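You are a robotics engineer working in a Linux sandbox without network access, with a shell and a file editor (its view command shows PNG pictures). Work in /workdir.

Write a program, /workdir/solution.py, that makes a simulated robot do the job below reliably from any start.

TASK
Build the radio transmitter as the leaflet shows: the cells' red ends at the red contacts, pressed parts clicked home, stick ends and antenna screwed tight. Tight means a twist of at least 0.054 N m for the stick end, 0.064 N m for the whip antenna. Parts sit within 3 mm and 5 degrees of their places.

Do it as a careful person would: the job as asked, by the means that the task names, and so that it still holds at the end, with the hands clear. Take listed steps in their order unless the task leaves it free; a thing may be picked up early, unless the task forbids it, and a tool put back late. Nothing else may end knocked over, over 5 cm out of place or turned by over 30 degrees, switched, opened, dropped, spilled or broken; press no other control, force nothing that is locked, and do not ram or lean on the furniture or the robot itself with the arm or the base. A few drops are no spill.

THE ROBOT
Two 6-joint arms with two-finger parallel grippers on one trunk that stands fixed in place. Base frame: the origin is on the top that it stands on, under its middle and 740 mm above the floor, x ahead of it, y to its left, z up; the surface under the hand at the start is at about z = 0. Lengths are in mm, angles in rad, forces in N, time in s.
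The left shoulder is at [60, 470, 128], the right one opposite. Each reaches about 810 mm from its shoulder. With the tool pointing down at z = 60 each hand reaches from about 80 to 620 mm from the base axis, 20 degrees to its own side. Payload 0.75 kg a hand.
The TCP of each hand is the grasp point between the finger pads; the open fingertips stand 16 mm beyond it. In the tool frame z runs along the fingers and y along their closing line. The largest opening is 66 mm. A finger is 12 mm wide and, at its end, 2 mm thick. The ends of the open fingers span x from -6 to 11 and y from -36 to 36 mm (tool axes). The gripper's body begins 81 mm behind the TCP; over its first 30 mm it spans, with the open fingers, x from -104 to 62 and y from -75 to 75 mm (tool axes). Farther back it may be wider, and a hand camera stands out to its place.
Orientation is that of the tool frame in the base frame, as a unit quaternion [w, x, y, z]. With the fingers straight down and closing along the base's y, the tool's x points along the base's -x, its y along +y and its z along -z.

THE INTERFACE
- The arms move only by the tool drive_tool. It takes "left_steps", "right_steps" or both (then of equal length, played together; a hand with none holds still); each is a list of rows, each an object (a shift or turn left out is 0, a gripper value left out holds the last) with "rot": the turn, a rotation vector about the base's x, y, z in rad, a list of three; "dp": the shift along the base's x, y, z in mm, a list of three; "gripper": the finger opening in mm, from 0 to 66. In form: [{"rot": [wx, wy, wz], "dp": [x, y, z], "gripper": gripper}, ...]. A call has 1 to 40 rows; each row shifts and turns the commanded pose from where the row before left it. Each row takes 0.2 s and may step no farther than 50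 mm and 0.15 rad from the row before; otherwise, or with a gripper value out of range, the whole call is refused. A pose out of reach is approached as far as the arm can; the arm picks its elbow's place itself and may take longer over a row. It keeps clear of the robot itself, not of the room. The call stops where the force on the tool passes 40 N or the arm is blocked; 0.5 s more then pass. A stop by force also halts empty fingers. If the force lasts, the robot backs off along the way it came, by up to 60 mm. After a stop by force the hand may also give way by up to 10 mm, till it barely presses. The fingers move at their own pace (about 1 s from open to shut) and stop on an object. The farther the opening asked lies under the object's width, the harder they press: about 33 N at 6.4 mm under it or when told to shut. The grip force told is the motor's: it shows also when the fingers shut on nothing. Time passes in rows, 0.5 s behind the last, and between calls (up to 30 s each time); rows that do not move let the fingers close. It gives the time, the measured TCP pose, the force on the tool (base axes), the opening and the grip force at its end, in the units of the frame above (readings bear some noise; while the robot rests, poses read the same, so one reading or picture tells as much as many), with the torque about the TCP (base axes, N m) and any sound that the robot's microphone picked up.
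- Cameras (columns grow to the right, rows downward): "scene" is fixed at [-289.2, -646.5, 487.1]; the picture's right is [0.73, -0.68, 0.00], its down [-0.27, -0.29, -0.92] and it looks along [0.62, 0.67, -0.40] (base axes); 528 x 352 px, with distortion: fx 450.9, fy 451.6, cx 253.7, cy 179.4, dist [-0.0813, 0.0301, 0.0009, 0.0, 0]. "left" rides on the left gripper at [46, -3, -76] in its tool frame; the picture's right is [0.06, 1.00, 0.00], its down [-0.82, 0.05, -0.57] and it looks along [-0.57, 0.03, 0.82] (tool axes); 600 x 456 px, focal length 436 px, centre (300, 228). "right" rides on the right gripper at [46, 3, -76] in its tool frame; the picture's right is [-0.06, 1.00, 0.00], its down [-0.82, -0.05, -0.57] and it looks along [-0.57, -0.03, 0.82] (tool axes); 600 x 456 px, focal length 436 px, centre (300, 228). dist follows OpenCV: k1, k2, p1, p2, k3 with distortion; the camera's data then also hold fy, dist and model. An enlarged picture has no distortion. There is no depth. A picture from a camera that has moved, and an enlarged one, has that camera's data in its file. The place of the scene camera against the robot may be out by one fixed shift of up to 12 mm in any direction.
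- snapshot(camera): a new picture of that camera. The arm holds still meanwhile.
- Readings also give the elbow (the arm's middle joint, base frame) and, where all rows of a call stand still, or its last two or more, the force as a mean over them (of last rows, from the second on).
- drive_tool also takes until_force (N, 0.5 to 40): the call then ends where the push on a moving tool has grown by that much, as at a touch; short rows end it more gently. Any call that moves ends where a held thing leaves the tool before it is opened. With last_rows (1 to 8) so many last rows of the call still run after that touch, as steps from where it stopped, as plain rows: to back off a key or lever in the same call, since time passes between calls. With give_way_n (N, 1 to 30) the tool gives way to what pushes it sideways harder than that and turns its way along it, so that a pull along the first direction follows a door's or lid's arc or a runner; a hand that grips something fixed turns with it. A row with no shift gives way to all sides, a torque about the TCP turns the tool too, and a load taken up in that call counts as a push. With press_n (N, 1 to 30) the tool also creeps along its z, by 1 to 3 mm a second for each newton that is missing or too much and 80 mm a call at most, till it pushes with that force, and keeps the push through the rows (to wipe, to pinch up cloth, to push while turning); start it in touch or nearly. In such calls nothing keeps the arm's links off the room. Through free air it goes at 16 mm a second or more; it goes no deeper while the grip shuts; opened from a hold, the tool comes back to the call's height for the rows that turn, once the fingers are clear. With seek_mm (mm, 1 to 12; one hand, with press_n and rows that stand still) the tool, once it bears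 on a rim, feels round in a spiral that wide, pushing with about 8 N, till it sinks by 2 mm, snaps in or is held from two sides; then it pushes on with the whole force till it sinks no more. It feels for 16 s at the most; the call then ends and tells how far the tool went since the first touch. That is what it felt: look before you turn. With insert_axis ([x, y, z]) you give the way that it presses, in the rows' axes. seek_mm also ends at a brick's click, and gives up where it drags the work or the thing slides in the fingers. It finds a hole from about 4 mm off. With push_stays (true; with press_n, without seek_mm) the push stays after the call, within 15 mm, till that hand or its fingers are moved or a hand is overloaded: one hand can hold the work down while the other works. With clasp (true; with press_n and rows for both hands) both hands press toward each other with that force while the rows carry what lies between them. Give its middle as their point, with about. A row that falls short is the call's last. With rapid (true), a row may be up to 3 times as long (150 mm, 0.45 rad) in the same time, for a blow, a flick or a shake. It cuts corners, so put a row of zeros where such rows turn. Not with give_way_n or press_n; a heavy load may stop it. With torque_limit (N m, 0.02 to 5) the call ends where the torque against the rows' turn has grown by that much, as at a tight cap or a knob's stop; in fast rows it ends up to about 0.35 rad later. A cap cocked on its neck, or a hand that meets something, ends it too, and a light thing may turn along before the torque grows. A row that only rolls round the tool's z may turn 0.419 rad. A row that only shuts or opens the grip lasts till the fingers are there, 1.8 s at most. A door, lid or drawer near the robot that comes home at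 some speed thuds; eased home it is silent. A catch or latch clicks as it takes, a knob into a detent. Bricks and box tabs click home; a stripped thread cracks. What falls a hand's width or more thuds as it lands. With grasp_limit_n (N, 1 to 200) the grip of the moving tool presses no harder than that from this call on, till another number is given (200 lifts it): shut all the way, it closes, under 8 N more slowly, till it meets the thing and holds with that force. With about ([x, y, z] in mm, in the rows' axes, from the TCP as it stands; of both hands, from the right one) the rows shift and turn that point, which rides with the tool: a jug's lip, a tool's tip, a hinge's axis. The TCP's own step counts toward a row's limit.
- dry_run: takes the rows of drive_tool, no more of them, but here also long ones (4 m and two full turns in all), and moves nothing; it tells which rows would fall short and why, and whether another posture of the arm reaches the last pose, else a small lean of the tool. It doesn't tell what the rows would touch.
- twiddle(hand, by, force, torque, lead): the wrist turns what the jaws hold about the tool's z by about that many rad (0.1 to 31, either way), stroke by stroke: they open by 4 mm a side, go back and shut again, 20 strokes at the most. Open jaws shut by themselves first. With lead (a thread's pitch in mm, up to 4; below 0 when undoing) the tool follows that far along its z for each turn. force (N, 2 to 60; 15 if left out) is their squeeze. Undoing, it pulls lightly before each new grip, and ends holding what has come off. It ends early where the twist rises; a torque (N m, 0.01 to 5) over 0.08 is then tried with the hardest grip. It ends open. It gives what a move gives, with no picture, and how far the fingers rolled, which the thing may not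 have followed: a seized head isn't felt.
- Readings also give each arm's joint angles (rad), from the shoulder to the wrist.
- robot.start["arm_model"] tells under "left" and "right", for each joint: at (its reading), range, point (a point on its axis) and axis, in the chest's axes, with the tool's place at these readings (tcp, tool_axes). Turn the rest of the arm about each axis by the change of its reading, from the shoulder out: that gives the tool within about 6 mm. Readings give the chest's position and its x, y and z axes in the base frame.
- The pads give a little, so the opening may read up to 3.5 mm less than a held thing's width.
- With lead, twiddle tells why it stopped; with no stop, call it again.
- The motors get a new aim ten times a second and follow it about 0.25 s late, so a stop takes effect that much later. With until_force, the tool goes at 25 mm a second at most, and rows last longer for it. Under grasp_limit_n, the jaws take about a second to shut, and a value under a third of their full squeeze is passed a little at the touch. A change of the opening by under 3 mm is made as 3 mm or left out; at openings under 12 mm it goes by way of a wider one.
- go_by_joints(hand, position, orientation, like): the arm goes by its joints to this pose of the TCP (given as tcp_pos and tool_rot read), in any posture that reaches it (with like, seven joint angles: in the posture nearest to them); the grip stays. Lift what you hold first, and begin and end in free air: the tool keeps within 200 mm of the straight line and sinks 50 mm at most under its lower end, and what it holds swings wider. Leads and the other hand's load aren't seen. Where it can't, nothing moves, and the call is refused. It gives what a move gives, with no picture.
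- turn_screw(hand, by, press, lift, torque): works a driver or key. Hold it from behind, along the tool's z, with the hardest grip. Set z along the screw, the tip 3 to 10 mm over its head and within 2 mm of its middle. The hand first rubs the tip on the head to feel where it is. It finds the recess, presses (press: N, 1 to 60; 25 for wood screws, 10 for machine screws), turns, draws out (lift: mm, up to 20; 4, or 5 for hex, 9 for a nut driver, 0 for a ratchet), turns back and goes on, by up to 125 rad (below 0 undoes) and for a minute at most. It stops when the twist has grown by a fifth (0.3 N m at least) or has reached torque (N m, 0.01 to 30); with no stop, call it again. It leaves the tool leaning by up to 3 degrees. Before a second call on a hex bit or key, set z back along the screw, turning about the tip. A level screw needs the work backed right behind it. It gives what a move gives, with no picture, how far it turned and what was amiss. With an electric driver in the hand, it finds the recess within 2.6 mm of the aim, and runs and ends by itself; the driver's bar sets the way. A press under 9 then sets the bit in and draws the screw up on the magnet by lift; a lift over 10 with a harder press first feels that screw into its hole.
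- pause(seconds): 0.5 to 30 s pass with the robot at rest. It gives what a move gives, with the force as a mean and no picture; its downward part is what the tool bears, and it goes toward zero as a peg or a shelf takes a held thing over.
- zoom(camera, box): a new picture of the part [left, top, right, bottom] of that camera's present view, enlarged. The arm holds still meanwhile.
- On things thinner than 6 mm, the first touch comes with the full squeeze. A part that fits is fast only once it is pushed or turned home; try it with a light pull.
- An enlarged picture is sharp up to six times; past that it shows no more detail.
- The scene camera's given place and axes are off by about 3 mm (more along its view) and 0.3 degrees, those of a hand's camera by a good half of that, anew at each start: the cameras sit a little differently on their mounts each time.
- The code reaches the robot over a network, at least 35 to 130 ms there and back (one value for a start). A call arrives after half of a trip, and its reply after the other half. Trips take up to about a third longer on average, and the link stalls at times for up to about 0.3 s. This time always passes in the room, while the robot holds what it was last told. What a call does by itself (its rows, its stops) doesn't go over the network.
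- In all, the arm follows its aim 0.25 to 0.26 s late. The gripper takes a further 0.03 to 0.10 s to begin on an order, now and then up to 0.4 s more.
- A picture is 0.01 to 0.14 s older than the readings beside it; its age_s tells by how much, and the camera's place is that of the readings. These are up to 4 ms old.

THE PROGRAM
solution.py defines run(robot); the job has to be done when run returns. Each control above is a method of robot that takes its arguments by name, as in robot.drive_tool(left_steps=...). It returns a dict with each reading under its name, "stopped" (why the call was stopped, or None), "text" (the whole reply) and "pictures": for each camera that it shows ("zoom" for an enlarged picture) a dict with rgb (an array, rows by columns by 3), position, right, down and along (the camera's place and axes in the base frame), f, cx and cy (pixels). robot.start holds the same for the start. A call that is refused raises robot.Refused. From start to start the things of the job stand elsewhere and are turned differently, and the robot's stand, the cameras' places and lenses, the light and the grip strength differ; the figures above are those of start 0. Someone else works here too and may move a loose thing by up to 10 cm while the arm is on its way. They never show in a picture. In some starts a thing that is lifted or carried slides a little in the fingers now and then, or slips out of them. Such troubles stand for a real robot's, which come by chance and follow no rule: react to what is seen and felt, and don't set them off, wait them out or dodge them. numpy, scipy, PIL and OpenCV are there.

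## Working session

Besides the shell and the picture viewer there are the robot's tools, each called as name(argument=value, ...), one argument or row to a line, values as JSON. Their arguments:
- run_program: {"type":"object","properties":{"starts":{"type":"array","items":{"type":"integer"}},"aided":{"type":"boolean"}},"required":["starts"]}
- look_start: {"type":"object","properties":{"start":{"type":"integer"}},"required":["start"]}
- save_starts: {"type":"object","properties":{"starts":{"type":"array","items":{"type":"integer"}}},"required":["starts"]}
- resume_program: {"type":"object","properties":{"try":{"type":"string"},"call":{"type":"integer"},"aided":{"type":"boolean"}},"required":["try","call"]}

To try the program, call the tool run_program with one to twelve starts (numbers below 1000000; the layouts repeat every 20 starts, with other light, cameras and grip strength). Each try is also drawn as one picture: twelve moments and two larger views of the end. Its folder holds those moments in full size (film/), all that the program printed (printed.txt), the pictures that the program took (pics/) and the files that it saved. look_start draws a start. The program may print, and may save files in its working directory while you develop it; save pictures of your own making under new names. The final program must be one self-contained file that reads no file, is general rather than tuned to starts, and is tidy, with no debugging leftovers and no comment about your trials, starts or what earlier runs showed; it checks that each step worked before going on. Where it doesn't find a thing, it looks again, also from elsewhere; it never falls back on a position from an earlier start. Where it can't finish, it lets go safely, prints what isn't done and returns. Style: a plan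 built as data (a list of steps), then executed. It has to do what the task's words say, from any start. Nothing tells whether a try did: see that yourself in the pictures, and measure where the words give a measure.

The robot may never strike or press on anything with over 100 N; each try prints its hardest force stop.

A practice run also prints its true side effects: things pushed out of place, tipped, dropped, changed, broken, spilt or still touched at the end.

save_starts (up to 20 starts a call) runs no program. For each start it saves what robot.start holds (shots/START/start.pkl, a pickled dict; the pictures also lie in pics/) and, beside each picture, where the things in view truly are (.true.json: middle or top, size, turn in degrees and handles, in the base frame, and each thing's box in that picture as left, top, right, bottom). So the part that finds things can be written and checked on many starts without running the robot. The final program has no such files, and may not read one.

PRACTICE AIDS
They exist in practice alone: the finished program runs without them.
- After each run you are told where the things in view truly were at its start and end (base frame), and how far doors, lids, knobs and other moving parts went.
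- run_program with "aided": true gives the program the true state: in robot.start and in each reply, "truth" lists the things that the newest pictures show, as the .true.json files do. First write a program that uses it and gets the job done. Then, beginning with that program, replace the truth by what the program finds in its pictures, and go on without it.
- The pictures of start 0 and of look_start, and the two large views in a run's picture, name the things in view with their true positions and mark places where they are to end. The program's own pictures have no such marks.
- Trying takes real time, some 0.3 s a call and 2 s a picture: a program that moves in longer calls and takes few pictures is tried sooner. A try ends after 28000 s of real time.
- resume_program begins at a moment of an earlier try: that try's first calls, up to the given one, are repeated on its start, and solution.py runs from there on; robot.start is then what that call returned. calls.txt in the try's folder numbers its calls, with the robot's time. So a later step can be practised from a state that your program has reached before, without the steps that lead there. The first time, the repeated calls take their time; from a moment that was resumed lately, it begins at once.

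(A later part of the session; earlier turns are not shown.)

```bash
cd /workdir; cat dev/work.py | head -420
```

```text
from bench import *

# ---------------------------------------------------------------- handling parts


def room(tool, width, points):
    """How far each finger can open beyond a width before it meets one of the points."""
    x, y, z = apply(inv(tool), points).T
    back = 16 - z
    if np.any((back > 88) & (x > -112) & (x < 70) & (np.abs(y) < 83)):
        return np.full(2, -10.0)
    near = (back > -1.5) & (np.abs(x - 3) < 7 + 0.25 * back)
    gap = np.abs(y) - width / 2 - 1.9 - 0.28 * np.maximum(back, 0)
    return np.array([gap[near & (side * y > width / 2 - 1)].min(initial=16.0) for side in (1, -1)])


def within(points, centre, radius):
    return points[np.linalg.norm(points[:, :2] - centre[:2], axis=1) < radius]


class Worker(Bench):
    def __init__(self, robot):
        super().__init__(robot)
        self.mounted, self.tall = {}, {}  # the seats that each kind has taken; points on the tall parts that wait

    def survey(self, arm):
        super().survey(arm)
        for kind in (RED, BLUE, ANTENNA):
            if kind.side == arm.side and kind not in self.mounted:
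                for _, at in kind.spots(arm.views, 1):
                    self.tall[kind] = apply(raised(at, 3), kind.points[::4])

    def obstacles(self, but=None):
        """Points on the case and on the tall parts that wait in the tray."""
        return np.vstack([apply(self.case, self.points[self.points[:, 2] > 25][::3])]
                         + [points for kind, points in self.tall.items() if not but or kind.name != but.name])

    def clutter(self, view, part):
        """Points on whatever the picture shows close round a part, taken to be as high as a tray's rim.

        The part's own shadow is left out: it lies near it, and only gets lighter outward.
        """
        eye, grid = view.eye[:3, 3], ground_grid(part.place[:3, 3], part.kind.radius + 22, 0.7, 15.0)
        creases, clear = view.colours(grid, view.picture.creases())
        own = np.zeros(grid.shape[:2], np.uint8)
        for solid in part.solids:
            rays = apply(part.place, solid.points) - eye
            corners = (eye + rays * (15 - eye[2]) / rays[:, 2:] - grid[0, 0])[:, :2] / 0.7
            cv2.fillConvexPoly(own, cv2.convexHull(np.int32(corners.round())), 1)
        apart = 0.7 * cv2.distanceTransform(1 - own, cv2.DIST_L2, 5)
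        light = np.log(view.colours(grid)[0].mean(-1) + 12)
        darkens = sum(a * b for a, b in zip(np.gradient(light), np.gradient(apart))) < -0.02
        marked = clear & (creases > 0.5) & (apart > 2.2)
        sure = marked & (darkens | (apart > 8.5))
        points = grid[marked & (0.7 * cv2.distanceTransform(np.uint8(~sure), cv2.DIST_L2, 5) < 3)]
        if LOG: im = np.uint8(view.colours(grid)[0]); im[marked] //= 2; im[marked & (0.7 * cv2.distanceTransform(np.uint8(~sure), cv2.DIST_L2, 5) < 3)] = 255, 0, 255; cv2.imwrite("c%03d.png" % len(VIEWS), im[::-1, :, ::-1])  # dev
        return np.vstack([points + Z, points - 4 * Z])

    def inspect(self, arm, kinds, guess, level=0.0, at_case=False):
        """Takes a close look from above at a place where a part may be, lying in one of these ways on that level."""
        centre = apply(guess, kinds[0].corners.mean(0))
        goal = arm.gaze(centre, 175 + kinds[0].radius * 0.6, spare=(0, 50, 100))
        if goal is None:
            return None
        arm.travel(goal, opening=66)
        view = View(arm, kinds[0].box(guess, 18))
        if not at_case:
            view.blinds.append((CASE_BOX, inv(view.eye) @ self.case))
        starts = [(kind, at) for kind in kinds for _, at in kind.spots([view], 2, level)] + [(kinds[0], guess)]
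        fits = []
        for handicap, tilt, heights in (0, 0.5, (0,)), (0.06, 5, (0,)), (0.12, 15, (0, 9, -9, 18)[:4 if at_case else 2]):
            if fits and tilt > 5 and max(f[0] for f in fits) > 0.7:
                break
            for (kind, at), height in product(starts, heights):
                found = kind.fit(view, raised(at, height), 3 + tilt / 5, spread((6, 6, 3 + tilt / 3), (tilt, tilt, 10)))
                if found.place[2, 3] > level - 9:
                    fits.append(((found.share - handicap) * min(found.count / 40, 1), kind, found))
        score, kind, found = max(fits, key=lambda f: f[0], default=(0, kinds[0], None))
        note("inspect", kind.name, kind.axle, guess[:3, 3], np.array([f[0] for f in fits])[:12], score, *([found.count, found.place[:3, 3], rotvec(found.place[:3, :3]) * 57.3] if found else []))  # dev
        found and save_overlay(view, kind.solids, found, "inspect")  # dev
        if score < kind.proof - 0.1 * at_case or not view.painted(kind.solids, found.place):
            return None
        part = Part(kind, found.place, found.hold)
        beside = apply(self.case, self.points) if at_case else self.clutter(view, part)
        part.around = np.vstack([beside, within(self.obstacles(kind), centre, 220)])
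        return part

    def candidates(self, views, kinds, level, taken, count):
        """Where the views show a part that lies in one of these ways: (its way, its place), the likeliest first."""
        found = []
        for kind in kinds:
            free = [(score, at) for score, at in kind.spots(views, 10, level) if not len(within(taken, at[:3, 3], 8))]
            found += [(score / kind.likeness, kind, at) for score, at in free[:count] if score > 0.7 * free[0][0]]
        note("candidates", level, [(round(s, 2), k.axle, at[:2, 3].round()) for s, k, at in found])  # dev
        return [(kind, at) for _, kind, at in sorted(found, key=lambda c: -c[0])]

    def lookalikes(self, kind):
        """Places on the case where what looks like such a part is to be left alone: its mounted twin, the button."""
        places = [seat[:3, 3] for seat in self.mounted.get(kind, [])] + [BUTTON] * (PLATE in self.mounted)
        return apply(self.case, np.reshape(places, (-1, 3)))

    def places_to_look(self, arm, kinds):
        """Places where a part may be: (its way of lying, its place, the level under it, whether that is at the case).

        It looks about anew when they run out.
        """
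        for attempt in range(3):
            if kinds[0].name in arm.lost and (attempt or self.on_case(arm.lost[kinds[0].name], 50)):
                level, view = 33.0 if PLATE in self.mounted else 12.0, self.find_case(arm)[0]
                for kind, at in self.candidates([view], kinds, level, self.lookalikes(kinds[0]), 3):
                    if self.on_case(at[:3, 3], 25):
                        yield kind, at, level * self.on_case(at[:3, 3]), True
            if attempt or arm.stale:
                self.survey(arm)
            for kind, at in self.candidates(arm.views, kinds, 0.0, arm.gone, 2 + attempt):
                yield kind, at, 0.0, False

    def locate(self, arm, kinds):
        """Finds a part that lies in one of these ways."""
        for kind, at, level, at_case in self.places_to_look(arm, kinds):
            part = self.inspect(arm, [kind] + [other for other in kinds if other is not kind], at, level, at_case)
            if part and not len(within(self.lookalikes(kinds[0]), part.place[:3, 3], 10)):
                if at_case:
                    del arm.lost[kind.name]
                return part
        raise Trouble("the %s is not to be seen" % kinds[0].name)

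    def grasps(self, arm, part):
        """The ways to take a part where it lies: (score, grasp, width), the best first."""
        options = []
        for grasp, width in part.kind.grasps():
            take = part.place @ grasp
            gap = min(room(take, width, part.around).min(), 70 - width)
            score = min(arm.comfort(take), arm.comfort(raised(take, 35))) + 0.02 * min(gap, 8) + 0.1 * min(gap - 3, 0) \
                - 0.2 * abs(grasp[2, 0]) - 0.004 * norm(apply(grasp, (3 - part.kind.beyond, 0, 16))[:2])
            options.append((score, grasp, width))
        return sorted(options, key=lambda o: -o[0])

    def fitting(self, arm, kind, seat, grasp, width):
        """How well a grasp serves at the seat, and the turn of the seat with which it serves best."""
        points, options = within(self.points, seat[:3, 3], 130), []
        probes = [(15, y, 40) for y in (-70, -50, -30, 30, 50, 70)]
        for turn in kind.turns():
            at = seat @ turn @ grasp
            put, gap = self.case @ at, room(at, width, points).min()
            in_sight = (np.abs(apply(at, probes)[:, :2]) < (92, 70)).all(1).mean()
            options.append((min(arm.comfort(put), arm.comfort(raised(put, kind.entry + 30))) - 0.25 + 0.05 * in_sight
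                            + 0.1 * (kind is PLATE and at[1, 0] > 0) + 0.015 * min(gap, 5) - (gap < 2), seat @ turn))
        return max(options, key=lambda o: o[0])

    def choose(self, arm, part, seat):
        """The best grasp for taking a part straight to its seat: (score, grasp, width, the seat's turn that suits)."""
        options = []
        for ease, grasp, width in self.grasps(arm, part)[:120 // len(part.kind.turns()) + 30]:
            score, turned_seat = self.fitting(arm, part.kind, seat, grasp, width)
            options.append((ease + score, grasp, width, turned_seat))
        best = max(options, key=lambda o: o[0])  # dev
        note("choose", best[0], best[2], best[1][:3, 3], best[1][:3, 0], best[3][:3, 0], "pick alone", self.grasps(arm, part)[0][0])  # dev
        return max(options, key=lambda o: o[0])

    def pick(self, arm, part, grasp, width):
        kind = part.kind
        gaps = np.clip(room(part.place @ grasp, width, part.around) / 2 + 0.4, 1.2, min(7, (66 - width) / 2))
        opening, aside = width + gaps.sum(), pose(Y * (gaps[0] - gaps[1]) / 2)
        arm.travel(raised(part.place @ grasp @ aside, 32), opening=max(opening, min(66, width + 14)))
        view = View(arm, kind.box(part.place, 6))
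        found = kind.fit(view, part.place, 2.5, loosen(part.hold, 0.7, 0.3))
        note("hover", gaps, found.share, found.count, offset(part.place, found.place) * DEG, found.place[:3, 3], rotvec(found.place[:3, :3]) * 57.3)  # dev
        save_overlay(view, part.solids, found, "hover")  # dev
        if found.share < 0.4:
            raise Trouble("the %s has moved" % kind.name)
        part.place = found.place
        heights = (22, 13, 7, 3, 0) if gaps.min() < 4 else (15, 5, 0)
        if not arm.descend(part.place @ grasp @ aside, heights, opening if arm.width > opening + 1.5 else None):
            arm.shift(30 * Z)
            raise Trouble("the fingers met something beside the %s" % kind.name)
        part.in_hand = inv(arm.tool) @ part.place
        part.in_hand[1, 3] -= apply(part.in_hand, grasp[:3, 3])[1]
        arm.grip(0)
        note("gripped", arm.width, width, arm.force)  # dev
        if not -4.5 < arm.width - width < 1.5:
            arm.let_go(opening, 30)
            raise Trouble("the fingers missed the %s" % kind.name)
        arm.held, part.width, part.pinched = part, width, apply(grasp, (3, 0, 16))
        arm.gone = np.vstack([arm.gone, apply(part.place, kind.points)])
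        self.tall = {other: points for other, points in self.tall.items() if other.name != kind.name}
        arm.shift(22 * Z, pace=6)

    def set_down(self, arm, place, floor=None):
        """Carries the held part to a bare place, lowers it till it touches and lets go."""
        part = arm.held
        goal = place @ inv(part.in_hand)
        arm.travel(raised(goal, 22), floor)
        arm.descend(goal, (14, 9))
        arm.shift(-14 * Z, pace=1.5, until_force=4)
        note("set down", offset(goal, arm.tool) * DEG, arm.force, arm.reply["stopped"])  # dev
        part.place = arm.tool @ part.in_hand
        arm.let_go(part.width + 12)

    def bare_spot(self, arm, part, grasp, width, rest, suits=lambda place: 0.0):
        """A place on the bare table near a part, where it can lie as `rest`, in the direction that suits best."""
        kind, space = part.kind, self.open_space()
        from_case = np.linalg.norm(np.maximum(np.abs(apply(inv(self.case), TABLE)[..., :2]) - (94, 66), 0), axis=-1)
        distance = np.linalg.norm(TABLE[..., :2] - part.place[:2, 3], axis=-1)
        reach = np.linalg.norm(TABLE[..., :2] - SHOULDER[arm.side][:2], axis=-1)
        worth = np.minimum(np.minimum(space, from_case - 20), kind.radius + 28) - 0.04 * distance - 0.06 * np.abs(reach - 330)
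        worth[(TABLE[..., 0] < 130) | (TABLE[..., 0] > 400)] = -np.inf
        points, best = self.obstacles(kind), (-np.inf,)
        for k in np.argsort(-worth[::6, ::6], axis=None)[:16]:
            for yaw in ROUND:
                place = flat(*TABLE[::6, ::6].reshape(-1, 3)[k, :2], 0, yaw) @ rest
                score = 0.01 * worth[::6, ::6].flat[k] + min(arm.comfort(place @ grasp), arm.comfort(raised(place @ grasp, 40))) \
                    + suits(place) - (room(place @ grasp, width, points).min() < 8)
                best = max(best, (score, place), key=lambda b: b[0])
        note("spot", best[0], best[1][:3, 3])  # dev
        return best[1]

    def put_aside(self, arm):
        """Sets what the hand holds down: a small part on the bare table, a big one where it came from."""
        part = arm.held
        place = part.place
        if part.kind.radius < 60:
            place = self.bare_spot(arm, part, inv(part.in_hand), part.width, part.kind.rest)
        self.set_down(arm, place)

    def restage(self, arm, part, grasp, width, place, kinds):
        """Moves a part to a place from where it can be taken better, and finds it there again."""
        self.pick(arm, part, grasp, width)
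        self.set_down(arm, place)
        middle = part.place[:3, 3] + part.place[:3, 2] * part.kind.axle
        part = self.inspect(arm, kinds, flat(*middle[:2], 0, heading(part.place[:3, 0])))
        if part is None:
            raise Trouble("the %s is not where it was put" % kinds[0].name)
        return part

    def measure(self, arm):
        """Sees how the held part sits between the fingers."""
        part, arm.held = arm.held, None
        guess = arm.tool @ part.in_hand
        view = View(arm, part.kind.box(guess, 4))
        arm.held = part

        def fit(guess, doubt, hold):
            return view.fit(part.solids, guess, doubt, in_axes(hold, arm.tool), 5)

        found = max((fit(guess, doubt, spread((2, 1, 1.2), (2, 3, 2))) for doubt in (1, 2.5)), key=lambda f: f.share)
        wanted = found.share + 0.12
        for drop, turn in product((0, 4, 9, 14), (0, -0.15, 0.15, -0.35, 0.35)):
            if found.share > 0.62 or drop > part.corners[:, 2].max() - 5:
                break
            slid = arm.tool @ pose((3, 0, 14 + drop), rot(Y * turn)) @ pose((-3, 0, -14)) @ part.in_hand
            other = fit(fit(slid, 4, spread((3, 1, 3), (2, 6, 2))).place, 2, spread((3, 1, 3), (2, 6, 2)))
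            if other.share > wanted:
                found, wanted = other, other.share
        note("in hand", found.share, found.count, offset(part.in_hand, inv(arm.tool) @ found.place) * DEG, (inv(arm.tool) @ found.place)[:3, 3], arm.width)  # dev
        save_overlay(view, part.solids, found, "hand")  # dev
        if found.share < 0.45:
            part.seat = None
            raise Trouble("the %s can't be made out between the fingers" % part.kind.name)
        part.in_hand = inv(arm.tool) @ found.place

    def sight(self, arm, blinds=()):
        """Puts the case's place right by a picture from where the hand is."""
        view, fits = View(arm), []
        for doubt in 2, 5, 10:
            fits.append(view.fit(self.solids, self.case, doubt, spread((doubt, doubt, 0.7), (0.25, 0.25, doubt / 3)), 5, blinds))
            if fits[-1].share > 0.65:
                break
        found = max(fits, key=lambda f: f.share)
        note("sight", np.array([f.share for f in fits]), found.count, offset(self.case, found.place) * DEG)  # dev
        save_overlay(view, self.solids, found, "case")  # dev
        if found.share < (0.45 if found.count > 50 else 0.7) or found.count < 12:
            raise Trouble("the case is not where it was")
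        self.case = found.place

    def aim(self, arm, seat):
        """The tool's pose that puts the held part on its seat."""
        part = arm.held
        place, now = self.case @ seat, arm.tool @ part.in_hand
        if not part.kind.period:
            place = pose(place[:3, 3], swing(now[:3, 2], place[:3, 2]) @ now[:3, :3])
        return place @ inv(part.in_hand)

    def present(self, arm, seat):
        """Carries the held part to its seat and lowers it till it just enters."""
        part, entry = arm.held, arm.held.kind.entry
        for attempt in range(3):
            arm.travel(raised(self.case @ seat @ inv(part.in_hand), entry + 28))
            self.measure(arm)
            self.sight(arm)
            goal = self.aim(arm, seat)
            gap = room(raised(inv(self.case) @ goal, 2.5), part.width, within(self.points, seat[:3, 3], 130)).min()
            if goal[2, 2] > -0.88 or gap < -1 or apply(part.in_hand, part.pinched)[2] > 22:
                part.seat = None
                raise Trouble("the %s has slid too far in the fingers" % part.kind.name)
            if norm(offset(arm.tool, goal)[3:]) > 0.1:
                arm.move(raised(goal, entry + 28))
            arm.descend(goal, entry + np.array([20, 12, 6]))
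            self.measure(arm)
            self.sight(arm)
            goal = self.aim(arm, seat)
            miss = offset(arm.tool, goal)
            note("   aim", miss * DEG)  # dev
            if norm(miss[:2]) < 4 and norm(miss[3:]) < 0.045:
                break

        def heights():
            for height in 3.5, 2.6, 1.8, 1.2, 0.7:
                yield entry + height
                if height < 3 and norm(offset(arm.tool, goal)[:2]) < 0.5:
                    break
            yield from (entry - 0.5, entry - 2.5)

        arm.descend(goal, heights())
        return goal

    def hole_end(self, arm, part):
        """Looks at a lying round part from both ends, for its height and to turn its frame's x toward the hole."""
        kind, disc = part.kind, ground_grid((0, 0), 4.5, 0.25, 0.0)
        face = disc[np.linalg.norm(disc, axis=-1) < kind.axle * 0.58][None, :, ::-1] + (kind.foot, 0, kind.axle)
        rays, views = [(apply(part.place, kind.axle * Z), Z)], []
        for turn in kind.turns():
            place = part.place @ turn
            goal = arm.gaze(place[:3, 3], 225, heading(place[:3, 0]) + np.array([0, -0.3, 0.3]), (0, 0.1), (0, 40))
            if goal is not None:
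                arm.travel(goal)
                view = View(arm, kind.box(place, 10))
                found = kind.fit(view, place, 2, part.hold)
                save_overlay(view, part.solids, found, "end")  # dev
                if found.share > 0.4:
                    middle = apply(found.place, kind.axle * Z)
                    rays.append((middle, unit(view.eye[:3, 3] - middle)))
                    views.append((turn, view, middle))
        if not views:
            raise Trouble("the %s has moved" % kind.name)
        across = [np.eye(3) - np.outer(way, way) for _, way in rays]
        middle = np.linalg.solve(sum(across), sum(a @ point for a, (point, _) in zip(across, rays)))
        part.place[:3, 3] = *middle[:2], max(middle[2] - kind.axle, 0)
        marks = []
        for turn, view, seen in views:
            eye = view.eye[:3, 3]
            seen = eye + (seen - eye) * (eye[2] - middle[2]) / (eye[2] - seen[2])
            colours = view.colours(apply(pose(seen - kind.axle * Z, (part.place @ turn)[:3, :3]), face))[0]
            marks.append((float(np.log(colours.mean(-1) + 12).std()), turn))
        note("ends", [round(m[0], 3) for m in marks], part.place[:3, 3], heading(part.place[:3, 0]) * 57.3)  # dev
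        marks.append((0.045 * (len(views) == 1), views[0][0] @ kind.turns()[1]))
        part.place = part.place @ max(marks, key=lambda m: m[0])[1]

    def stand_up(self, arm, part, upright):
        """Sets a lying round part on its open end, or first where the hand has the room for that."""
        kind, width = part.kind, part.kind.grips[0][1]
        if len(kind.turns()) > 1:
            self.hole_end(arm, part)
        grasp, points = pinch((0, 0, kind.axle - 1.8 - 1.5 * (upright is ANTENNA)), grip_turn(0, 0.58)), self.obstacles(upright)
        gap = room(part.place @ grasp, width, part.around).min()
        ease = min(arm.comfort(raised(part.place @ grasp, height)) for height in (0, 35))
        note("lean grasp", gap, ease)  # dev
        if gap < 4 or ease < 0.03:
            _, plain, plain_width = self.grasps(arm, part)[0]
            place = self.bare_spot(arm, part, plain, plain_width, np.eye(4),
                                   lambda at: arm.comfort(at @ grasp) - (room(at @ grasp, width, points).min() < 8))
            return self.restage(arm, part, plain, plain_width, place, [kind, upright])
        tip = math.pi / 2 if upright is ANTENNA else 1.4
        rest = pose(Z * (kind.foot * math.sin(tip) + kind.axle * math.cos(tip)), rot(Y * tip)) @ pose(-kind.axle * Z)
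        place = self.bare_spot(arm, part, grasp, width, rest, lambda at: arm.comfort(pose(at[:3, 3] + 30 * Z, grip_turn(math.pi))))
        return self.restage(arm, part, grasp, width, place, [upright, kind])

    def hemmed_in(self, part):
        """Whether a part lies so close beside the case that the fingers have no room."""
        gap = max(room(part.place @ grasp, width, part.around).min() for grasp, width in part.kind.grasps())
        return gap < 2.5 and self.on_case(apply(part.place, part.corners), 20).any() and not self.on_case(part.place[:3, 3])

    def ease(self, places, seats):
        """For places of the case (x, y, yaw), how far inside its arm's reach the worst of the seats lies, in mm."""
        x, y, yaw = np.transpose(places)
        margins = []
        for arm, seat in seats:
            at = x + 1j * y + complex(*seat[:2, 3]) * np.exp(1j * yaw) - complex(*SHOULDER[arm.side][:2])
            margins += [564 - np.abs(at), (LIMITS[1, 0] - np.abs(np.angle(at) - arm.bias[0])) * np.abs(at), 350 - at.real]
        return np.min(margins, axis=0)

    def reach(self, places, seats):
        """What the ease of places is worth: little beyond a fair margin, and the first seat goes before the rest."""
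        ease = self.ease(places, seats)
        return np.minimum(ease, 12 + 0.25 * np.minimum(ease, 30)) + 3 * np.minimum(self.ease(places, seats[:1]) - 10, 0)

    def best_place(self, seats, keep_off=None):
        """The place (x, y, yaw) for the case that has the seats within reach and room round it, most of all at keep_off."""
        for arm in self.arms:
            if arm.stale and not arm.held:
                self.survey(arm)
        places = np.array(list(product(range(180, 335, 5), range(-110, 110, 5), np.radians(range(0, 360, 10)))))
        open_space, space = self.open_space(), 30.0
        if keep_off is not None:
            open_space = np.minimum(open_space, np.linalg.norm(TABLE[..., :2] - keep_off[:2], axis=-1) - 36)
        origin, turn = places[:, 0] + 1j * places[:, 1] - complex(*TABLE[0, 0, :2]), np.exp(1j * places[:, 2])
        for x, y in product(np.linspace(-94, 94, 25), np.linspace(-66, 66, 19)):
            under = np.round((origin + complex(x, y) * turn) / 3)
            space = np.minimum(space, open_space[under.imag.astype(int), np.maximum(under.real.astype(int), 0)])
        best = (self.reach(places, seats) + 0.5 * space - 200 * (space < 4)).argmax()
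        note("case goal", places[best] * (1, 1, 57.3), self.ease(places[best], seats), space[best])  # dev
        return places[best]

    def move_case(self, place):
        """Lifts the case to a place (x, y, yaw), and has the free hands study it there."""
        goal = flat(*place[:2], self.case[2, 3], place[2])
        kind = Kind("case", self.solids, None, 2 * math.pi, BOSS_GRIPS if PLATE in self.mounted else WALL_GRIPS, 0)
        options = [(min(arm.comfort(raised(at @ grasp, h)) for at in (self.case, goal) for h in (0, 40)) - 0.2 * abs(grasp[2, 0])
                    - 0.002 * abs(grasp[0, 3]) - 0.2 * bool(arm.held), arm, grasp, width)
                   for arm in self.arms for grasp, width in kind.grasps()]
        score, arm, grasp, width = max(options, key=lambda o: o[0])
        note("case grasp", score, arm.side, grasp[:3, 3], grasp[:3, 0])  # dev
        if self.use(arm).held:
            self.put_aside(arm)
        part = Part(kind, self.case, spread(1.5, 0.5))
        self.pick(arm, part, grasp, width)
        self.set_down(arm, goal, 32)
        self.case = part.place
        self.study_case(arm, [(1.1, 0.1), (-1.1, 0.1)])
        if not self.other(arm).held:
```

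```bash
cd /workdir; tail -4 dev/work.py; cat dev/job.py
```

```text
        if not self.other(arm).held:
            before = self.case
            self.study_case(self.other(arm), [(1.1, 0.1), (-1.1, 0.1)])
            self.align(self.other(arm), before)
from work import *

# ---------------------------------------------------------------- building

ROLL_RANGE = 2.7  # the wrist screws from minus this to plus this
FREE_RUN, THREAD = 15.8, 19.5  # the threads are three turns long: they run freely for so many rad, and end within so many


class Builder(Worker):
    """The plan's actions. Each checks its work and raises Trouble if that is amiss."""

    def __init__(self, robot):
        super().__init__(robot)
        self.placed = None  # the part that is in its seat but not yet finished and checked

    def hand(self, side):
        return self.use(self.arms[side == "right"])

    def learn(self, side):
        arm, before = self.hand(side), self.case
        self.study_case(arm, [(1.5, 0.5), (-1.5, 0.5), (0, 0.1), (2.4, 0.1), (-2.4, 0.1)])
        if self.other(arm).sightings:
            self.align(arm, before)
        self.survey(arm)

    def free_seats(self):
        """The seats that are still to be filled, in their order, each with its arm."""
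        seats = [(self.arms[step.details["kind"].side == "right"], step.details["seat"]) for step in PLAN if "seat" in step.details]
        return seats[sum(map(len, self.mounted.values())):]

    def settle_case(self, margin):
        """Has the case where the arms reach all of its free seats with that margin, or as nearly as there is room."""
        seats = self.free_seats()
        for attempt in range(3):
            now = *self.case[:2, 3], heading(self.case[:3, 0])
            note("case ease", self.ease(now, seats), self.case[:3, 3], heading(self.case[:3, 0]) * 57.3) if margin or self.ease(now, seats) < 8 else 0  # dev
            if self.ease(now, seats) > margin:
                return
            goal = self.best_place(seats)
            if self.reach(goal, seats) < self.reach(now, seats) + 5:
                return
            self.move_case(goal)

    def fetch(self, arm, kind, seat):
        """Gets a part into the hand so that it can go to its seat."""
        if arm.held:
            return
        self.settle_case(0)
        kinds = [kind, LYING[kind]] if kind in LYING else [kind]
        part = self.locate(self.use(arm), kinds)
        if self.hemmed_in(part):
            self.move_case(self.best_place(self.free_seats(), part.place[:3, 3]))
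            part = self.locate(self.use(arm), kinds)
        for attempt in range(5):
            if part.kind is not kind:
                part = self.stand_up(arm, part, kind)
                continue
            score, grasp, width, turned_seat = self.choose(arm, part, seat)
            alone, easy, easy_width = self.grasps(arm, part)[0]
            if score > (alone - 0.25 if attempt < 2 else min(alone - 0.25, -0.6)):
                part.seat = turned_seat
                return self.pick(arm, part, grasp, width)
            serving = sorted(((self.fitting(arm, kind, seat, *way)[0], way[0]) for way in kind.grasps()),
                             key=lambda s: -s[0])[:6]
            place = self.bare_spot(arm, part, easy, easy_width, kind.rest,
                                   lambda at: max(score + arm.comfort(at @ grasp) for score, grasp in serving))
            part = self.restage(arm, part, easy, easy_width, place, kinds)
        raise Trouble("the %s can't be taken the right way" % kind.name)

    def insert(self, arm, force):
        """Brings the held part to its seat and pushes it in."""
        part = arm.held
        entered = max(3.5, part.kind.entry * 0.55)
        for attempt in range(2):
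            arm.heard = []
            height = arm.press(self.present(arm, part.seat)[2, 3], entered, force)
            note("pressed", height, arm.heard)  # dev
            if height < entered or arm.clicked():
                return
            arm.shift((part.kind.entry + 20) * Z, pace=5)
        raise Trouble("the %s doesn't enter its seat" % part.kind.name)

    def click_in(self, kind, seat):
        arm = self.hand(kind.side)
        if not self.placed:
            self.fetch(arm, kind, seat)
            self.insert(arm, 34)
            if not arm.clicked():
                arm.press(arm.tool[2, 3], 4, 40)
            self.release(arm, 6, 35)
            if not arm.clicked():
                self.give_up_part(arm, "doesn't click home")
        self.finish(arm)

    def lay_in(self, kind, seat):
        arm = self.hand(kind.side)
        if not self.placed:
            self.fetch(arm, kind, seat)
            self.insert(arm, 12)
            self.release(arm, 6, 35)
        self.finish(arm)

    def screw_on(self, kind, seat, torque):
        arm = self.hand(kind.side)
        if not self.placed:
            self.fetch(arm, kind, seat)
            self.insert(arm, 7)
            arm.floor = max(arm.floor, seat[2, 3] + kind.corners[:, 2].max() + 18)
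            self.release(arm, 9, 24)
        part = self.placed
        if not part.tight and not self.sits(arm, raised(part.seat, 1.5), 5, 9):
            self.give_up_part(arm, "doesn't stand on its thread")
        while not part.tight:
            if part.turned > 55:
                raise Trouble("the %s doesn't get tight" % kind.name)
            self.regrip(arm, part)
            self.stroke(arm, part, torque)
        self.finish(arm)

    def release(self, arm, wider, lift):
        self.placed = arm.held
        arm.let_go(self.placed.width + wider, lift)

    def regrip(self, arm, part):
        """Winds the wrist back, sees where the case has crept to, and grips the part on its thread.

        The squeeze is set so that the fingers slip well before the thread could strip.
        """

        def grasp():
            point, turn = apply(self.case @ part.seat, 5 * Z), grip_turn(0)
            roll = backward(arm.side, pinch(point, turn))[5] - arm.bias[5]
            return pinch(point, turn @ rot(Z * (-ROLL_RANGE - roll)))

        go = arm.move if norm(offset(arm.tool, grasp())[:2]) < 20 else arm.travel
        go(raised(grasp(), 24), opening=part.width + 24)
        self.sight(arm, [(part.solids, self.case @ part.seat)])
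        if not arm.descend(grasp(), (14, 7, 3, 0), part.width + 10):
            raise Trouble("the fingers met something beside the %s" % part.kind.name)
        arm.grip(0, 25 if part.turned < 26 else 33)
        note("regrip", arm.width, offset(grasp(), arm.tool) * DEG)  # dev
        if abs(arm.width - part.width) > 3:
            missing = arm.width < 6
            arm.let_go(part.width + 10)
            if missing:
                self.give_up_part(arm, "has left its thread")
            raise Trouble("the fingers missed the %s" % part.kind.name)
        part.in_hand, arm.held = inv(arm.tool) @ self.case @ part.seat, part

    def stroke(self, arm, part, torque):
        """Turns the gripped part through the wrist's range, or till it is tight, and lets go.

        It is tight when a torque over the one wanted has stopped the wrist twice, or when the fingers, which hold
        more than that, slip round it at the thread's end and so work their way down.
        """
        lead, top = arm.lean(4), 0.0
        while arm.read[5] < ROLL_RANGE - 0.3 and not part.tight:
            roll, ending = arm.read[5], part.turned > FREE_RUN
            stopped = arm.twist(min(0.9 if ending else 1.8, ROLL_RANGE - roll), lead, ending * (torque + 0.02))
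            part.turned, part.stops, top = part.turned + arm.read[5] - roll, part.stops + stopped, max(top, arm.tool[2, 3])
            part.tight = part.stops > 1 or (part.turned > THREAD and top - arm.tool[2, 3] > 2.8)
            note("   twist", part.turned, arm.reply[arm.side + "_torque"][2], arm.tool[:3, 3], arm.force, arm.width, "STOP" * stopped)  # dev
            if stopped and not part.tight:
                lead = arm.lean(4)
        if not part.tight:
            arm.lean(-4)
        arm.let_go(part.width + 9, 35 if part.tight else 24)

    def give_up_part(self, arm, why):
        """Takes the placed part to be loose again, so that it is looked for on the case."""
        name, self.placed = self.placed.kind.name, None
        arm.lost[name] = self.case[:3, 3]
        raise Trouble("the %s %s" % (name, why))

    def sits(self, arm, seat, shift, tilt):
        """Whether the placed part is within so many mm and degrees of a seat, seen from here or else from above."""
        kind = self.placed.kind
        for afresh in False, True:
            if afresh:
                goal = arm.gaze(apply(self.case @ seat, kind.corners.mean(0)), 200, leans=(0.45, 0.3, 0.6), spare=(0, 50))
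                arm.travel(arm.tool if goal is None else goal, opening=66)
            self.sight(arm, [(kind.solids, self.case @ seat)])
            place = self.case @ seat
            view = View(arm, kind.box(place, 10))
            found = max((view.fit(kind.solids, place, doubt, spread((2, 2, 1), 2), 5, [(self.solids, self.case)])
                         for doubt in (1, 2.5)), key=lambda f: f.share - 0.06 * norm(offset(place, f.place)[:3]))
            miss = offset(seat, inv(self.case) @ found.place)
            note("set", found.share, found.count, miss * DEG)  # dev
            save_overlay(view, kind.solids, found, "set")  # dev
            if found.share > (0.3 if afresh else 0.45) and norm(miss[:3]) < shift and norm(miss[3:5]) < math.radians(tilt):
                return True
        return False

    def finish(self, arm):
        """Checks the placed part and counts it as a piece of the case from now on."""
        kind, seat = self.placed.kind, self.placed.seat
        if not self.sits(arm, seat, 3, 5):
            self.give_up_part(arm, "doesn't sit right")
        self.mounted.setdefault(kind, []).append(seat)
        arm.lost.pop(kind.name, None)
        self.solids = self.solids[len(CASE_FLOOR) * (kind is PLATE):] + [solid.moved(seat) for solid in kind.solids]
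        self.points = np.vstack([self.points, apply(seat, kind.points)])
        self.placed = None

    def rise(self, arm):
        """Gets the hand up out of the work; a part that is in its seat stays there."""
        if arm.held and arm.held is self.placed:
            arm.let_go(arm.held.width + 9)
        arm.move(raised(arm.tool, max(0.0, arm.floor + arm.lowest(arm.tool) - arm.tool[2, 3])), pace=15)

    def regroup(self, thorough):
        """After a trouble: gets the hand clear and takes stock. A held part is kept unless it is to be thorough."""
        arm = self.busy
        arm.stale = True
        self.rise(arm)
        if arm.held and arm.held.seat is None:
            self.put_aside(arm)
        if arm.held:
            self.use(self.other(arm))
        else:
            self.find_case(arm)
        for arm in self.arms:
            if arm.held and thorough:
                self.put_aside(self.use(arm))
        if self.left.views and self.right.views:
            self.settle_case(0)

    def withdraw(self):
        self.rise(self.busy)
        for arm in sorted(self.arms, key=lambda a: a is not self.busy):
            if arm.held:
                self.put_aside(arm)
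            self.park(arm)


# ---------------------------------------------------------------- the plan


class Step:
    def __init__(self, name, action, **details):
        self.name, self.action, self.details = name, action, details


PLAN = [
    Step("look round with the left hand", Builder.learn, side="left"),
    Step("look round with the right hand", Builder.learn, side="right"),
    Step("set the case within reach", Builder.settle_case, margin=10),
    Step("first cell", Builder.click_in, kind=CELL, seat=flat(-42, -38, 10.3)),
    Step("second cell", Builder.click_in, kind=CELL, seat=flat(42, -38, 10.3)),
    Step("radio module", Builder.click_in, kind=MODULE, seat=flat(0, 16, 6.5)),
    Step("red gimbal", Builder.lay_in, kind=RED, seat=flat(-50, 20, 6.5)),
    Step("blue gimbal", Builder.lay_in, kind=BLUE, seat=flat(50, 20, 6.5)),
    Step("face plate", Builder.click_in, kind=PLATE, seat=flat(0, 0, 30)),
    Step("screen", Builder.click_in, kind=SCREEN, seat=flat(0, -36, 33.1)),
    Step("first trim knob", Builder.click_in, kind=KNOB, seat=flat(-74, 54, 35)),
    Step("second trim knob", Builder.click_in, kind=KNOB, seat=flat(74, 54, 35)),
    Step("first stick end", Builder.screw_on, kind=STICK, seat=flat(-50, 20, 42.1), torque=0.054),
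    Step("second stick end", Builder.screw_on, kind=STICK, seat=flat(50, 20, 42.1), torque=0.054),
    Step("whip antenna", Builder.screw_on, kind=ANTENNA, seat=flat(0, 54, 35.1), torque=0.064),
]
TRIES = 6


def carry_out(builder, step):
    """Does one step of the plan, again after a trouble. False if it can't be done."""
    for attempt in range(TRIES):
        try:
            if attempt:
                builder.regroup(thorough=attempt > 1)
            step.action(builder, **step.details)
            return True
        except (Trouble, builder.left.robot.Refused) as trouble:
            print("%s: %s" % (step.name, trouble))
            note("TROUBLE", step.name, trouble)  # dev
    return False


def run(robot):
    robot = Counted(robot); LOG.append(open("log.txt", "w")); t0, c0 = time.time(), time.process_time()  # dev
    if RESUME: robot.start = dict(robot.start, pictures=pickle.load(open("/workdir/shots/0/start.pkl", "rb"))["pictures"])  # dev
    builder = Builder(robot)
    todo = list(PLAN)
    if RESUME: builder, more = load_state(robot, RESUME); todo = PLAN[more["n"]:]  # dev
    while todo:
        note("=====", todo[0].name, "real", round(time.time() - t0), "cpu", round(time.process_time() - c0), "sim", robot.t, "MB", resource.getrusage(0).ru_maxrss // 1000); dump_state(builder, len(PLAN) - len(todo), n=len(PLAN) - len(todo))  # dev
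        if not carry_out(builder, todo[0]):
            break
        todo.pop(0)
    try:
        builder.withdraw()
    except (Trouble, robot.Refused) as trouble:
        print("clearing the hands: %s" % trouble)
    print("not done: " + ", ".join(step.name for step in todo) if todo else "the transmitter is built")
    note("===== end real", round(time.time() - t0), "cpu", round(time.process_time() - c0), "sim", robot.t)  # dev
```

```bash
cd /workdir; cat dev/bench.py dev/parts.py dev/devtools.py
```

```text
from parts import *

# ---------------------------------------------------------------- knowing the bench

CASE_BOX = [slab((-96, 96), (-68, 68), (0, 36), "blind"), slab((-85, 85), (10, 64), (36, 64), "blind")]
TABLE = ground_grid((300, 0), 540, 3.0, 8.0)[:, 100:-100]


class Bench:
    """The two arms and what is known of the case and of the table round it."""

    def __init__(self, robot):
        self.arms = self.left, self.right = Arm(robot, "left"), Arm(robot, "right")
        self.case, self.solids, self.points = None, CASE_FLOOR + CASE_SHELL, cloud(CASE_FLOOR + CASE_SHELL)
        self.busy, self.aligned = None, False

    def other(self, arm):
        return self.left if arm is self.right else self.right

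    def use(self, arm):
        """Clears the other arm out of the way, and lets this one see for itself where the case is, if it is free."""
        if self.busy is not arm:
            self.park(self.other(arm))
            self.busy = arm
            if arm.sightings and not arm.held:
                before = self.case
                self.find_case(arm)
                if not self.aligned:
                    self.align(arm, before)
        return arm

    def align(self, arm, before):
        """Sets the waists' bias so that this arm sees the case where the other saw it, unless it has been moved."""
        pair, weights = (self.other(arm), arm), np.array([0.5, 0.5, 150])
        slopes = np.array([[*np.cross(Z, self.case[:3, 3] - SHOULDER[a.side])[:2], 1] for a in pair]).T * (1, -1)
        miss = offset(before, self.case)[[0, 1, 5]]
        turns = np.linalg.lstsq(np.vstack([slopes * weights[:, None], 50 * np.eye(2)]), np.r_[miss * weights, 0, 0],
                                rcond=None)[0]
        note("align", arm.side, miss, turns * 57.3, norm((miss - slopes @ turns) * weights), arm.bias * 57.3)  # dev
        if norm((miss - slopes @ turns) * weights) < 4 and all(abs(a.bias[0] + t) < 0.045 for a, t in zip(pair, turns)):
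            self.aligned = True
            for each, turn in zip(pair, turns):
                each.bias[0] += turn
            self.case = pose(SHOULDER[arm.side], rot(Z * turns[1])) @ pose(-SHOULDER[arm.side]) @ self.case

    def on_case(self, points, border=0.0):
        return (np.abs(apply(inv(self.case), points)[..., :2]) < (90 + border, 68 + border)).all(-1)

    def park(self, arm):
        arm.travel(pose((260, 440 * arm.sign, 200), grip_turn(math.pi)), floor=125)

    def find_case(self, arm):
        """Looks down from high up, at one place after another, till it sees the case."""
        places = [(290, 20), (250, -40), (250, 90), (370, 60), (370, -50), (180, 20), (290, -170), (290, 200)]
        hold = spread((15, 15, 3), (1, 1, 5)) if arm.sightings else spread(15, 5)
        for x, y in ([self.case[:2, 3]] if self.case is not None else []) + places:
            for height in (300, 280, 230):
                goal = arm.gaze(np.array([x, y, 10.0]), height, leans=(0.6, 0.45, 0.3))
                if goal is None:
                    break
                arm.travel(goal, opening=66)
                view = View(arm)
                candidates = spots([view], self.solids, np.eye(4), 2 * math.pi, 2)
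                for score, at in candidates:
                    found = max((view.fit(self.solids, raised(at, dz), 8, hold, 10) for dz in ((-3,) if arm.sightings else (-3, -15, 9))),
                                key=lambda f: f.share)
                    note("case?", arm.side, score, found.share, found.count, found.place[:3, 3], heading(found.place[:3, 0]) * 57.3)  # dev
                    if found.share > 0.5 and found.count > 100:
                        if self.case is not None and norm(offset(self.case, found.place)[:2]) > 35:
                            self.left.stale = self.right.stale = True
                        self.case = flat(*found.place[:3, 3], heading(found.place[:3, 0]))
                        return view, found
                if not candidates or candidates[0][0] < 0.12:
                    break
                x, y = candidates[0][1][:2, 3]
        raise Trouble("the case is not to be seen")

    def study_case(self, arm, angles):
        """Calibrates the arm on the case, seen with the wrist at the given rolls and leans."""
        self.use(arm)
        lost = True
        for roll, lean in angles:
            if lost:
                view, found = self.find_case(arm)
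                arm.sightings.append([(view.read, found)])
                self.case = arm.calibrate()
            azimuth = heading(SHOULDER[arm.side] - self.case[:3, 3]) + roll
            goal = arm.gaze(self.case[:3, 3] + 10 * Z, 200, azimuth + np.linspace(-0.45, 0.45, 7), (lean,))
            lost = False
            if goal is not None:
                arm.travel(goal)
                view = View(arm)
                found = view.fit(self.solids, self.case, 5, spread(15, 5))
                note("study", arm.side, roll, lean, found.share, found.count, offset(self.case, found.place) * DEG)  # dev
                lost = found.share < 0.5 or found.count < 80
                if not lost:
                    arm.sightings[-1].append((view.read, found))
                    self.case = arm.calibrate()
        if lost:
            self.find_case(arm)

    def survey(self, arm):
        """Pictures of the arm's side of the table from above, the case left out."""
        self.use(arm)
        arm.views, arm.gone, arm.stale = [], np.zeros((0, 3)), False
        for x, y in (200, 90), (370, 90), (380, 230), (200, 230), (230, 370), (390, 370):
            goal = arm.gaze(np.array([x, arm.sign * y, 0.0]), 280, leans=(0.6, 0.45, 0.3))
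            if goal is None:
                continue
            arm.travel(goal, opening=66)
            view = View(arm)
            view.blinds.append((CASE_BOX, inv(view.eye) @ self.case))
            view.case = self.case
            arm.views.append(view)

    def open_space(self):
        """For each point of TABLE, how far it is from anything but the case."""
        seen, taken = np.zeros((2,) + TABLE.shape[:2], bool)
        for view in self.left.views + self.right.views:
            creases, clear = view.colours(TABLE, view.picture.creases())
            seen |= clear | (np.abs(apply(inv(view.case), TABLE)[..., :2]) < (125, 100)).all(-1)
            taken |= (cv2.erode(np.uint8(clear), np.ones((5, 5))) > 0) & (creases > 0.5)
        seen = cv2.morphologyEx(np.uint8(seen), cv2.MORPH_CLOSE, np.ones((15, 15))) > 0
        return 3 * cv2.distanceTransform(np.uint8(seen & ~taken), cv2.DIST_L2, 5)
from find import *

# ---------------------------------------------------------------- the kit's parts


def pinch(point, turn):
    """The tool's pose that has the point between the fingertips."""
    return pose(point - turn @ (3, 0, 16), turn)


def laid(solids, axle, foot):
    """A round shape on its side, its open end toward x."""
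    return [solid.moved(pose((foot, 0, axle), rot(-Y * math.pi / 2))) for solid in solids]


class Kind:
    """A sort of part.

    side: the arm on whose side it is laid out. period: the turn after which it is the same again (0: round).
    grips: (the point between the fingertips, the width there, the azimuths that the hand may have).
    entry: how far above its place it meets its seat. rest: how it lies on a flat top.
    axle: the height of the axis that it rolls on; foot: how far along that axis its open end is. beyond: how far
    its middle should lie beyond the fingers, seen from the hand's camera, for the best view of it and of its seat.
    """

    proof, likeness = 0.55, 1.0  # the share of its outline that proves it; the score it has among spots

    def __init__(self, name, solids, side, period, grips, entry, leans=(0, 0.25, -0.25), rest=np.eye(4), axle=0.0,
                 foot=0.0, beyond=0.0):
        self.name, self.solids, self.side, self.period, self.grips = name, solids, side, period, grips
        self.entry, self.leans, self.rest, self.axle, self.foot, self.beyond = entry, leans, rest, axle, foot, beyond
        self.points = cloud(solids)
        low, high = self.points.min(0), self.points.max(0)
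        self.corners = np.array([(x, y, z) for x in (low[0], high[0]) for y in (low[1], high[1]) for z in (low[2], high[2])])
        self.radius = float(np.linalg.norm(self.points[:, :2], axis=1).max())

    def spots(self, views, count, level=0.0):
        return spots(views, self.solids, raised(self.rest, level), self.period, count)

    def fit(self, view, guess, doubt, hold):
        found = view.fit(self.solids, guess, doubt, hold)
        found.place = self.level(found.place)
        return found

    def grasps(self):
        """The TCP's poses in the part's frame, each with the width that the fingers meet."""
        for point, width, azimuths in self.grips:
            for turn in (grip_turn(azimuth, lean) for azimuth in azimuths for lean in self.leans):
                yield pinch(point, turn), width

    def box(self, place, border):
        """Points that frame the part at a place, with a border round it."""
        return np.vstack([apply(place, self.corners) + (x, y, 0) for x in (-border, border) for y in (-border, border)])

    def level(self, place):
        """The same place for a part that rolls on its axle, with its z as upright as can be."""
        if not self.axle:
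            return place
        x = place[:3, 0]
        y = unit(np.cross(Z, x))
        return pose(apply(place, self.axle * Z) - self.axle * np.cross(x, y), np.c_[x, y, np.cross(x, y)])

    def turns(self):
        return [flat(0, 0, 0, yaw) for yaw in np.arange(0, 6.28, self.period or math.pi / 8)]


class Knurled(Kind):
    """A stick end, upright or lying; it is found by its edges and stripes."""

    @property
    def proof(self):
        return 0.7 if self.axle else 0.55

    @property
    def likeness(self):
        return 0.5 if self.axle else 0.8

    def spots(self, views, count, level=0.0):
        return knurled_spots(views, bool(self.axle), level, count)

    def fit(self, view, guess, doubt, hold):
        if not self.axle:
            return super().fit(view, guess, doubt, hold)
        place, share = stripes(view, guess)
        found = Fit(inv(view.eye) @ place, share, 100, hold)
        found.place, found.hold = place, hold
        return found


class Part:
    """A part that has been found: its place in the room, and its pose in the hand while it is held."""

    def __init__(self, kind, place, hold):
        self.kind, self.solids, self.corners = kind, kind.solids, kind.corners
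        self.place, self.hold, self.around = place, hold, np.zeros((0, 3))
        self.in_hand = self.width = self.seat = None
        self.pinched = None  # the point of it that the fingertips shut on
        self.turned, self.stops, self.tight = 0.0, 0, False  # how its screwing has gone


ALONG, ACROSS, ROUND = (0, math.pi), (math.pi / 2, -math.pi / 2), np.arange(16) * math.pi / 8
CASE_FLOOR, CASE_SHELL = case_floor(), case_shell()
WALL_GRIPS = [((0, -64.5, 19), 3, ALONG), ((-28, 64.5, 19), 3, ALONG), ((28, 64.5, 19), 3, ALONG)]
BUTTON = (0, 20, 46)
BOSS_GRIPS = [((0, 3, 36), 24, ACROSS)]
CELL = Kind("cell", CELL, "right", 2 * math.pi, [((x, 0, 4), 17.7, ALONG) for x in range(-27, 28, 3)], 16,
            axle=9, beyond=6)
MODULE = Kind("radio module", MODULE, "left", math.pi, [((0, y, 7.5), 26.1, ACROSS) for y in (-9, 0, 9)]
              + [((x, 0, 9.5), 34.1, ALONG) for x in (-6, 0, 6)], 5)
RED, BLUE = (Kind(paint + " gimbal", gimbal_shape(paint), "right", math.pi / 2, [((0, 0, 11), 45.8, ALONG + ACROSS)], 8)
             for paint in ("red", "blue"))
PLATE = Kind("face plate", plate_shape(), "left", 2 * math.pi, [((0, 3, 6), 24, ACROSS)], 8, rest=pose(8 * Z))
SCREEN = Kind("screen", SCREEN, "left", math.pi, [((x, 0, 5.5), 29.8, ALONG) for x in range(-21, 22, 7)]
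              + [((0, 0, 5.5), 58, ACROSS)], 4)
KNOB = Kind("trim knob", KNOB, "right", 0, [((0, 0, 4), 17, ROUND)], 9)
STICK = Knurled("stick end", STICK, "right", 0, [((0, 0, 7), 12, ROUND)], 9, (0,))
ANTENNA = Kind("whip antenna", ANTENNA, "right", 0, [((0, 0, 3.5), 15.3, ROUND)], 8, (0,))
LYING = {
    STICK: Knurled(STICK.name, laid([lathe([(5.95, 0.5), (5.95, 19.5)], "steel", sides=40)], 6, 10), "right", math.pi,
                   [((x, 0, 3), 12, ALONG) for x in (-5, 0, 5)] + [((0, 0, 3), 20, ACROSS)], 0, axle=6, foot=10),
    KNOB: Kind(KNOB.name, laid([lathe([(8.5, 0.3), (8.5, 14.7)], "yellow", sides=48)], 8.5, 7.5), "right", math.pi,
               [((0, 0, 4), 17, ALONG), ((0, 0, 4), 15, ACROSS)], 0, axle=8.5, foot=7.5),
    ANTENNA: Kind(ANTENNA.name, laid(ANTENNA.solids, 7.65, 25), "right", 2 * math.pi,
                  [((x, 0, 3.5), 11, ALONG) for x in (0, -10, -20)], 0, axle=7.65, foot=25),
}
def save_overlay(view, solids, found, tag, n=[0]):  # dev
    if not LOG: return  # dev
    pic = view.picture; im = view.data["rgb"].copy(); n[0] += 1  # dev
    P, N, a, b = outline(solids, found.at, pic, view.blinds, 5)  # dev
    if len(P):  # dev
        px = pic.project(apply(found.at, P)); sh, st = match(pic, px, N, a, b, 2.5)  # dev
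        for p, s, t in zip(px, sh, st): cv2.circle(im, (int(p[0]), int(p[1])), 1, (0, 255, 255) if (t > 0.05 and abs(s) < 1.0 + pic.f / 1500) else (255, 0, 255), -1)  # dev
    cv2.imwrite("o%03d_%s.jpg" % (n[0], tag), im[..., ::-1]); note("      pic", n[0])  # dev
class Counted:  # dev
    t = 0  # dev
    def __init__(s, robot): s.r, s.n, s.start, s.Refused, s.last = robot, 0, robot.start, robot.Refused, robot.start  # dev
    def __getattr__(s, name):  # dev
        def call(**k):  # dev
            s.n += 1; s.last = getattr(s.r, name)(**k); s.t = s.last.get("time", s.t); return s.last  # dev
        return call  # dev
def dump_state(b, tag, **more):  # dev
    if not LOG: return  # dev
    import io  # dev
    names = {id(v): k for k, v in globals().items() if isinstance(v, Kind)}; names[id(b.left.robot)] = "ROBOT"; names.update({id(v): "LY " + names[id(k)] for k, v in LYING.items()})  # dev
    class P(pickle.Pickler):  # dev
        def persistent_id(s, o): return names.get(id(o)) or ("class " + o.__name__ if isinstance(o, type) and o.__name__ in globals() and o.__module__ == Kind.__module__ else None)  # dev
        def reducer_override(s, o):  # dev
            if type(o).__module__ == Kind.__module__ and not callable(o): return object.__new__, (type(o),), {k: v for k, v in o.__dict__.items() if k not in ("reply", "last", "data")}  # dev
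            return NotImplemented  # dev
    keep = [(v, v.picture) for v in b.left.views+b.right.views]  # dev
    for v in b.left.views+b.right.views: v.picture = dict(rgb=np.uint8(v.picture.raw), f=v.picture.f, cx=v.picture.middle[0], cy=v.picture.middle[1])  # dev
    with open("state_%s.pkl" % tag, "wb") as f: P(f).dump((b, more))  # dev
    for v, p in keep: v.picture = p  # dev
    note("STATE", tag, "call", b.left.robot.n)  # dev
def load_state(robot, path):  # dev
    class U(pickle.Unpickler):  # dev
        def persistent_load(s, k): return robot if k == "ROBOT" else LYING[globals()[k[3:]]] if k.startswith("LY ") else globals()[k.split()[-1]]  # dev
    b, more = U(open(path, "rb")).load()  # dev
    for v in b.left.views+b.right.views: v.data = v.picture; v.picture = Picture(v.picture)  # dev
    for a in b.arms: a.reply = robot.start  # dev
    return b, more  # dev
```

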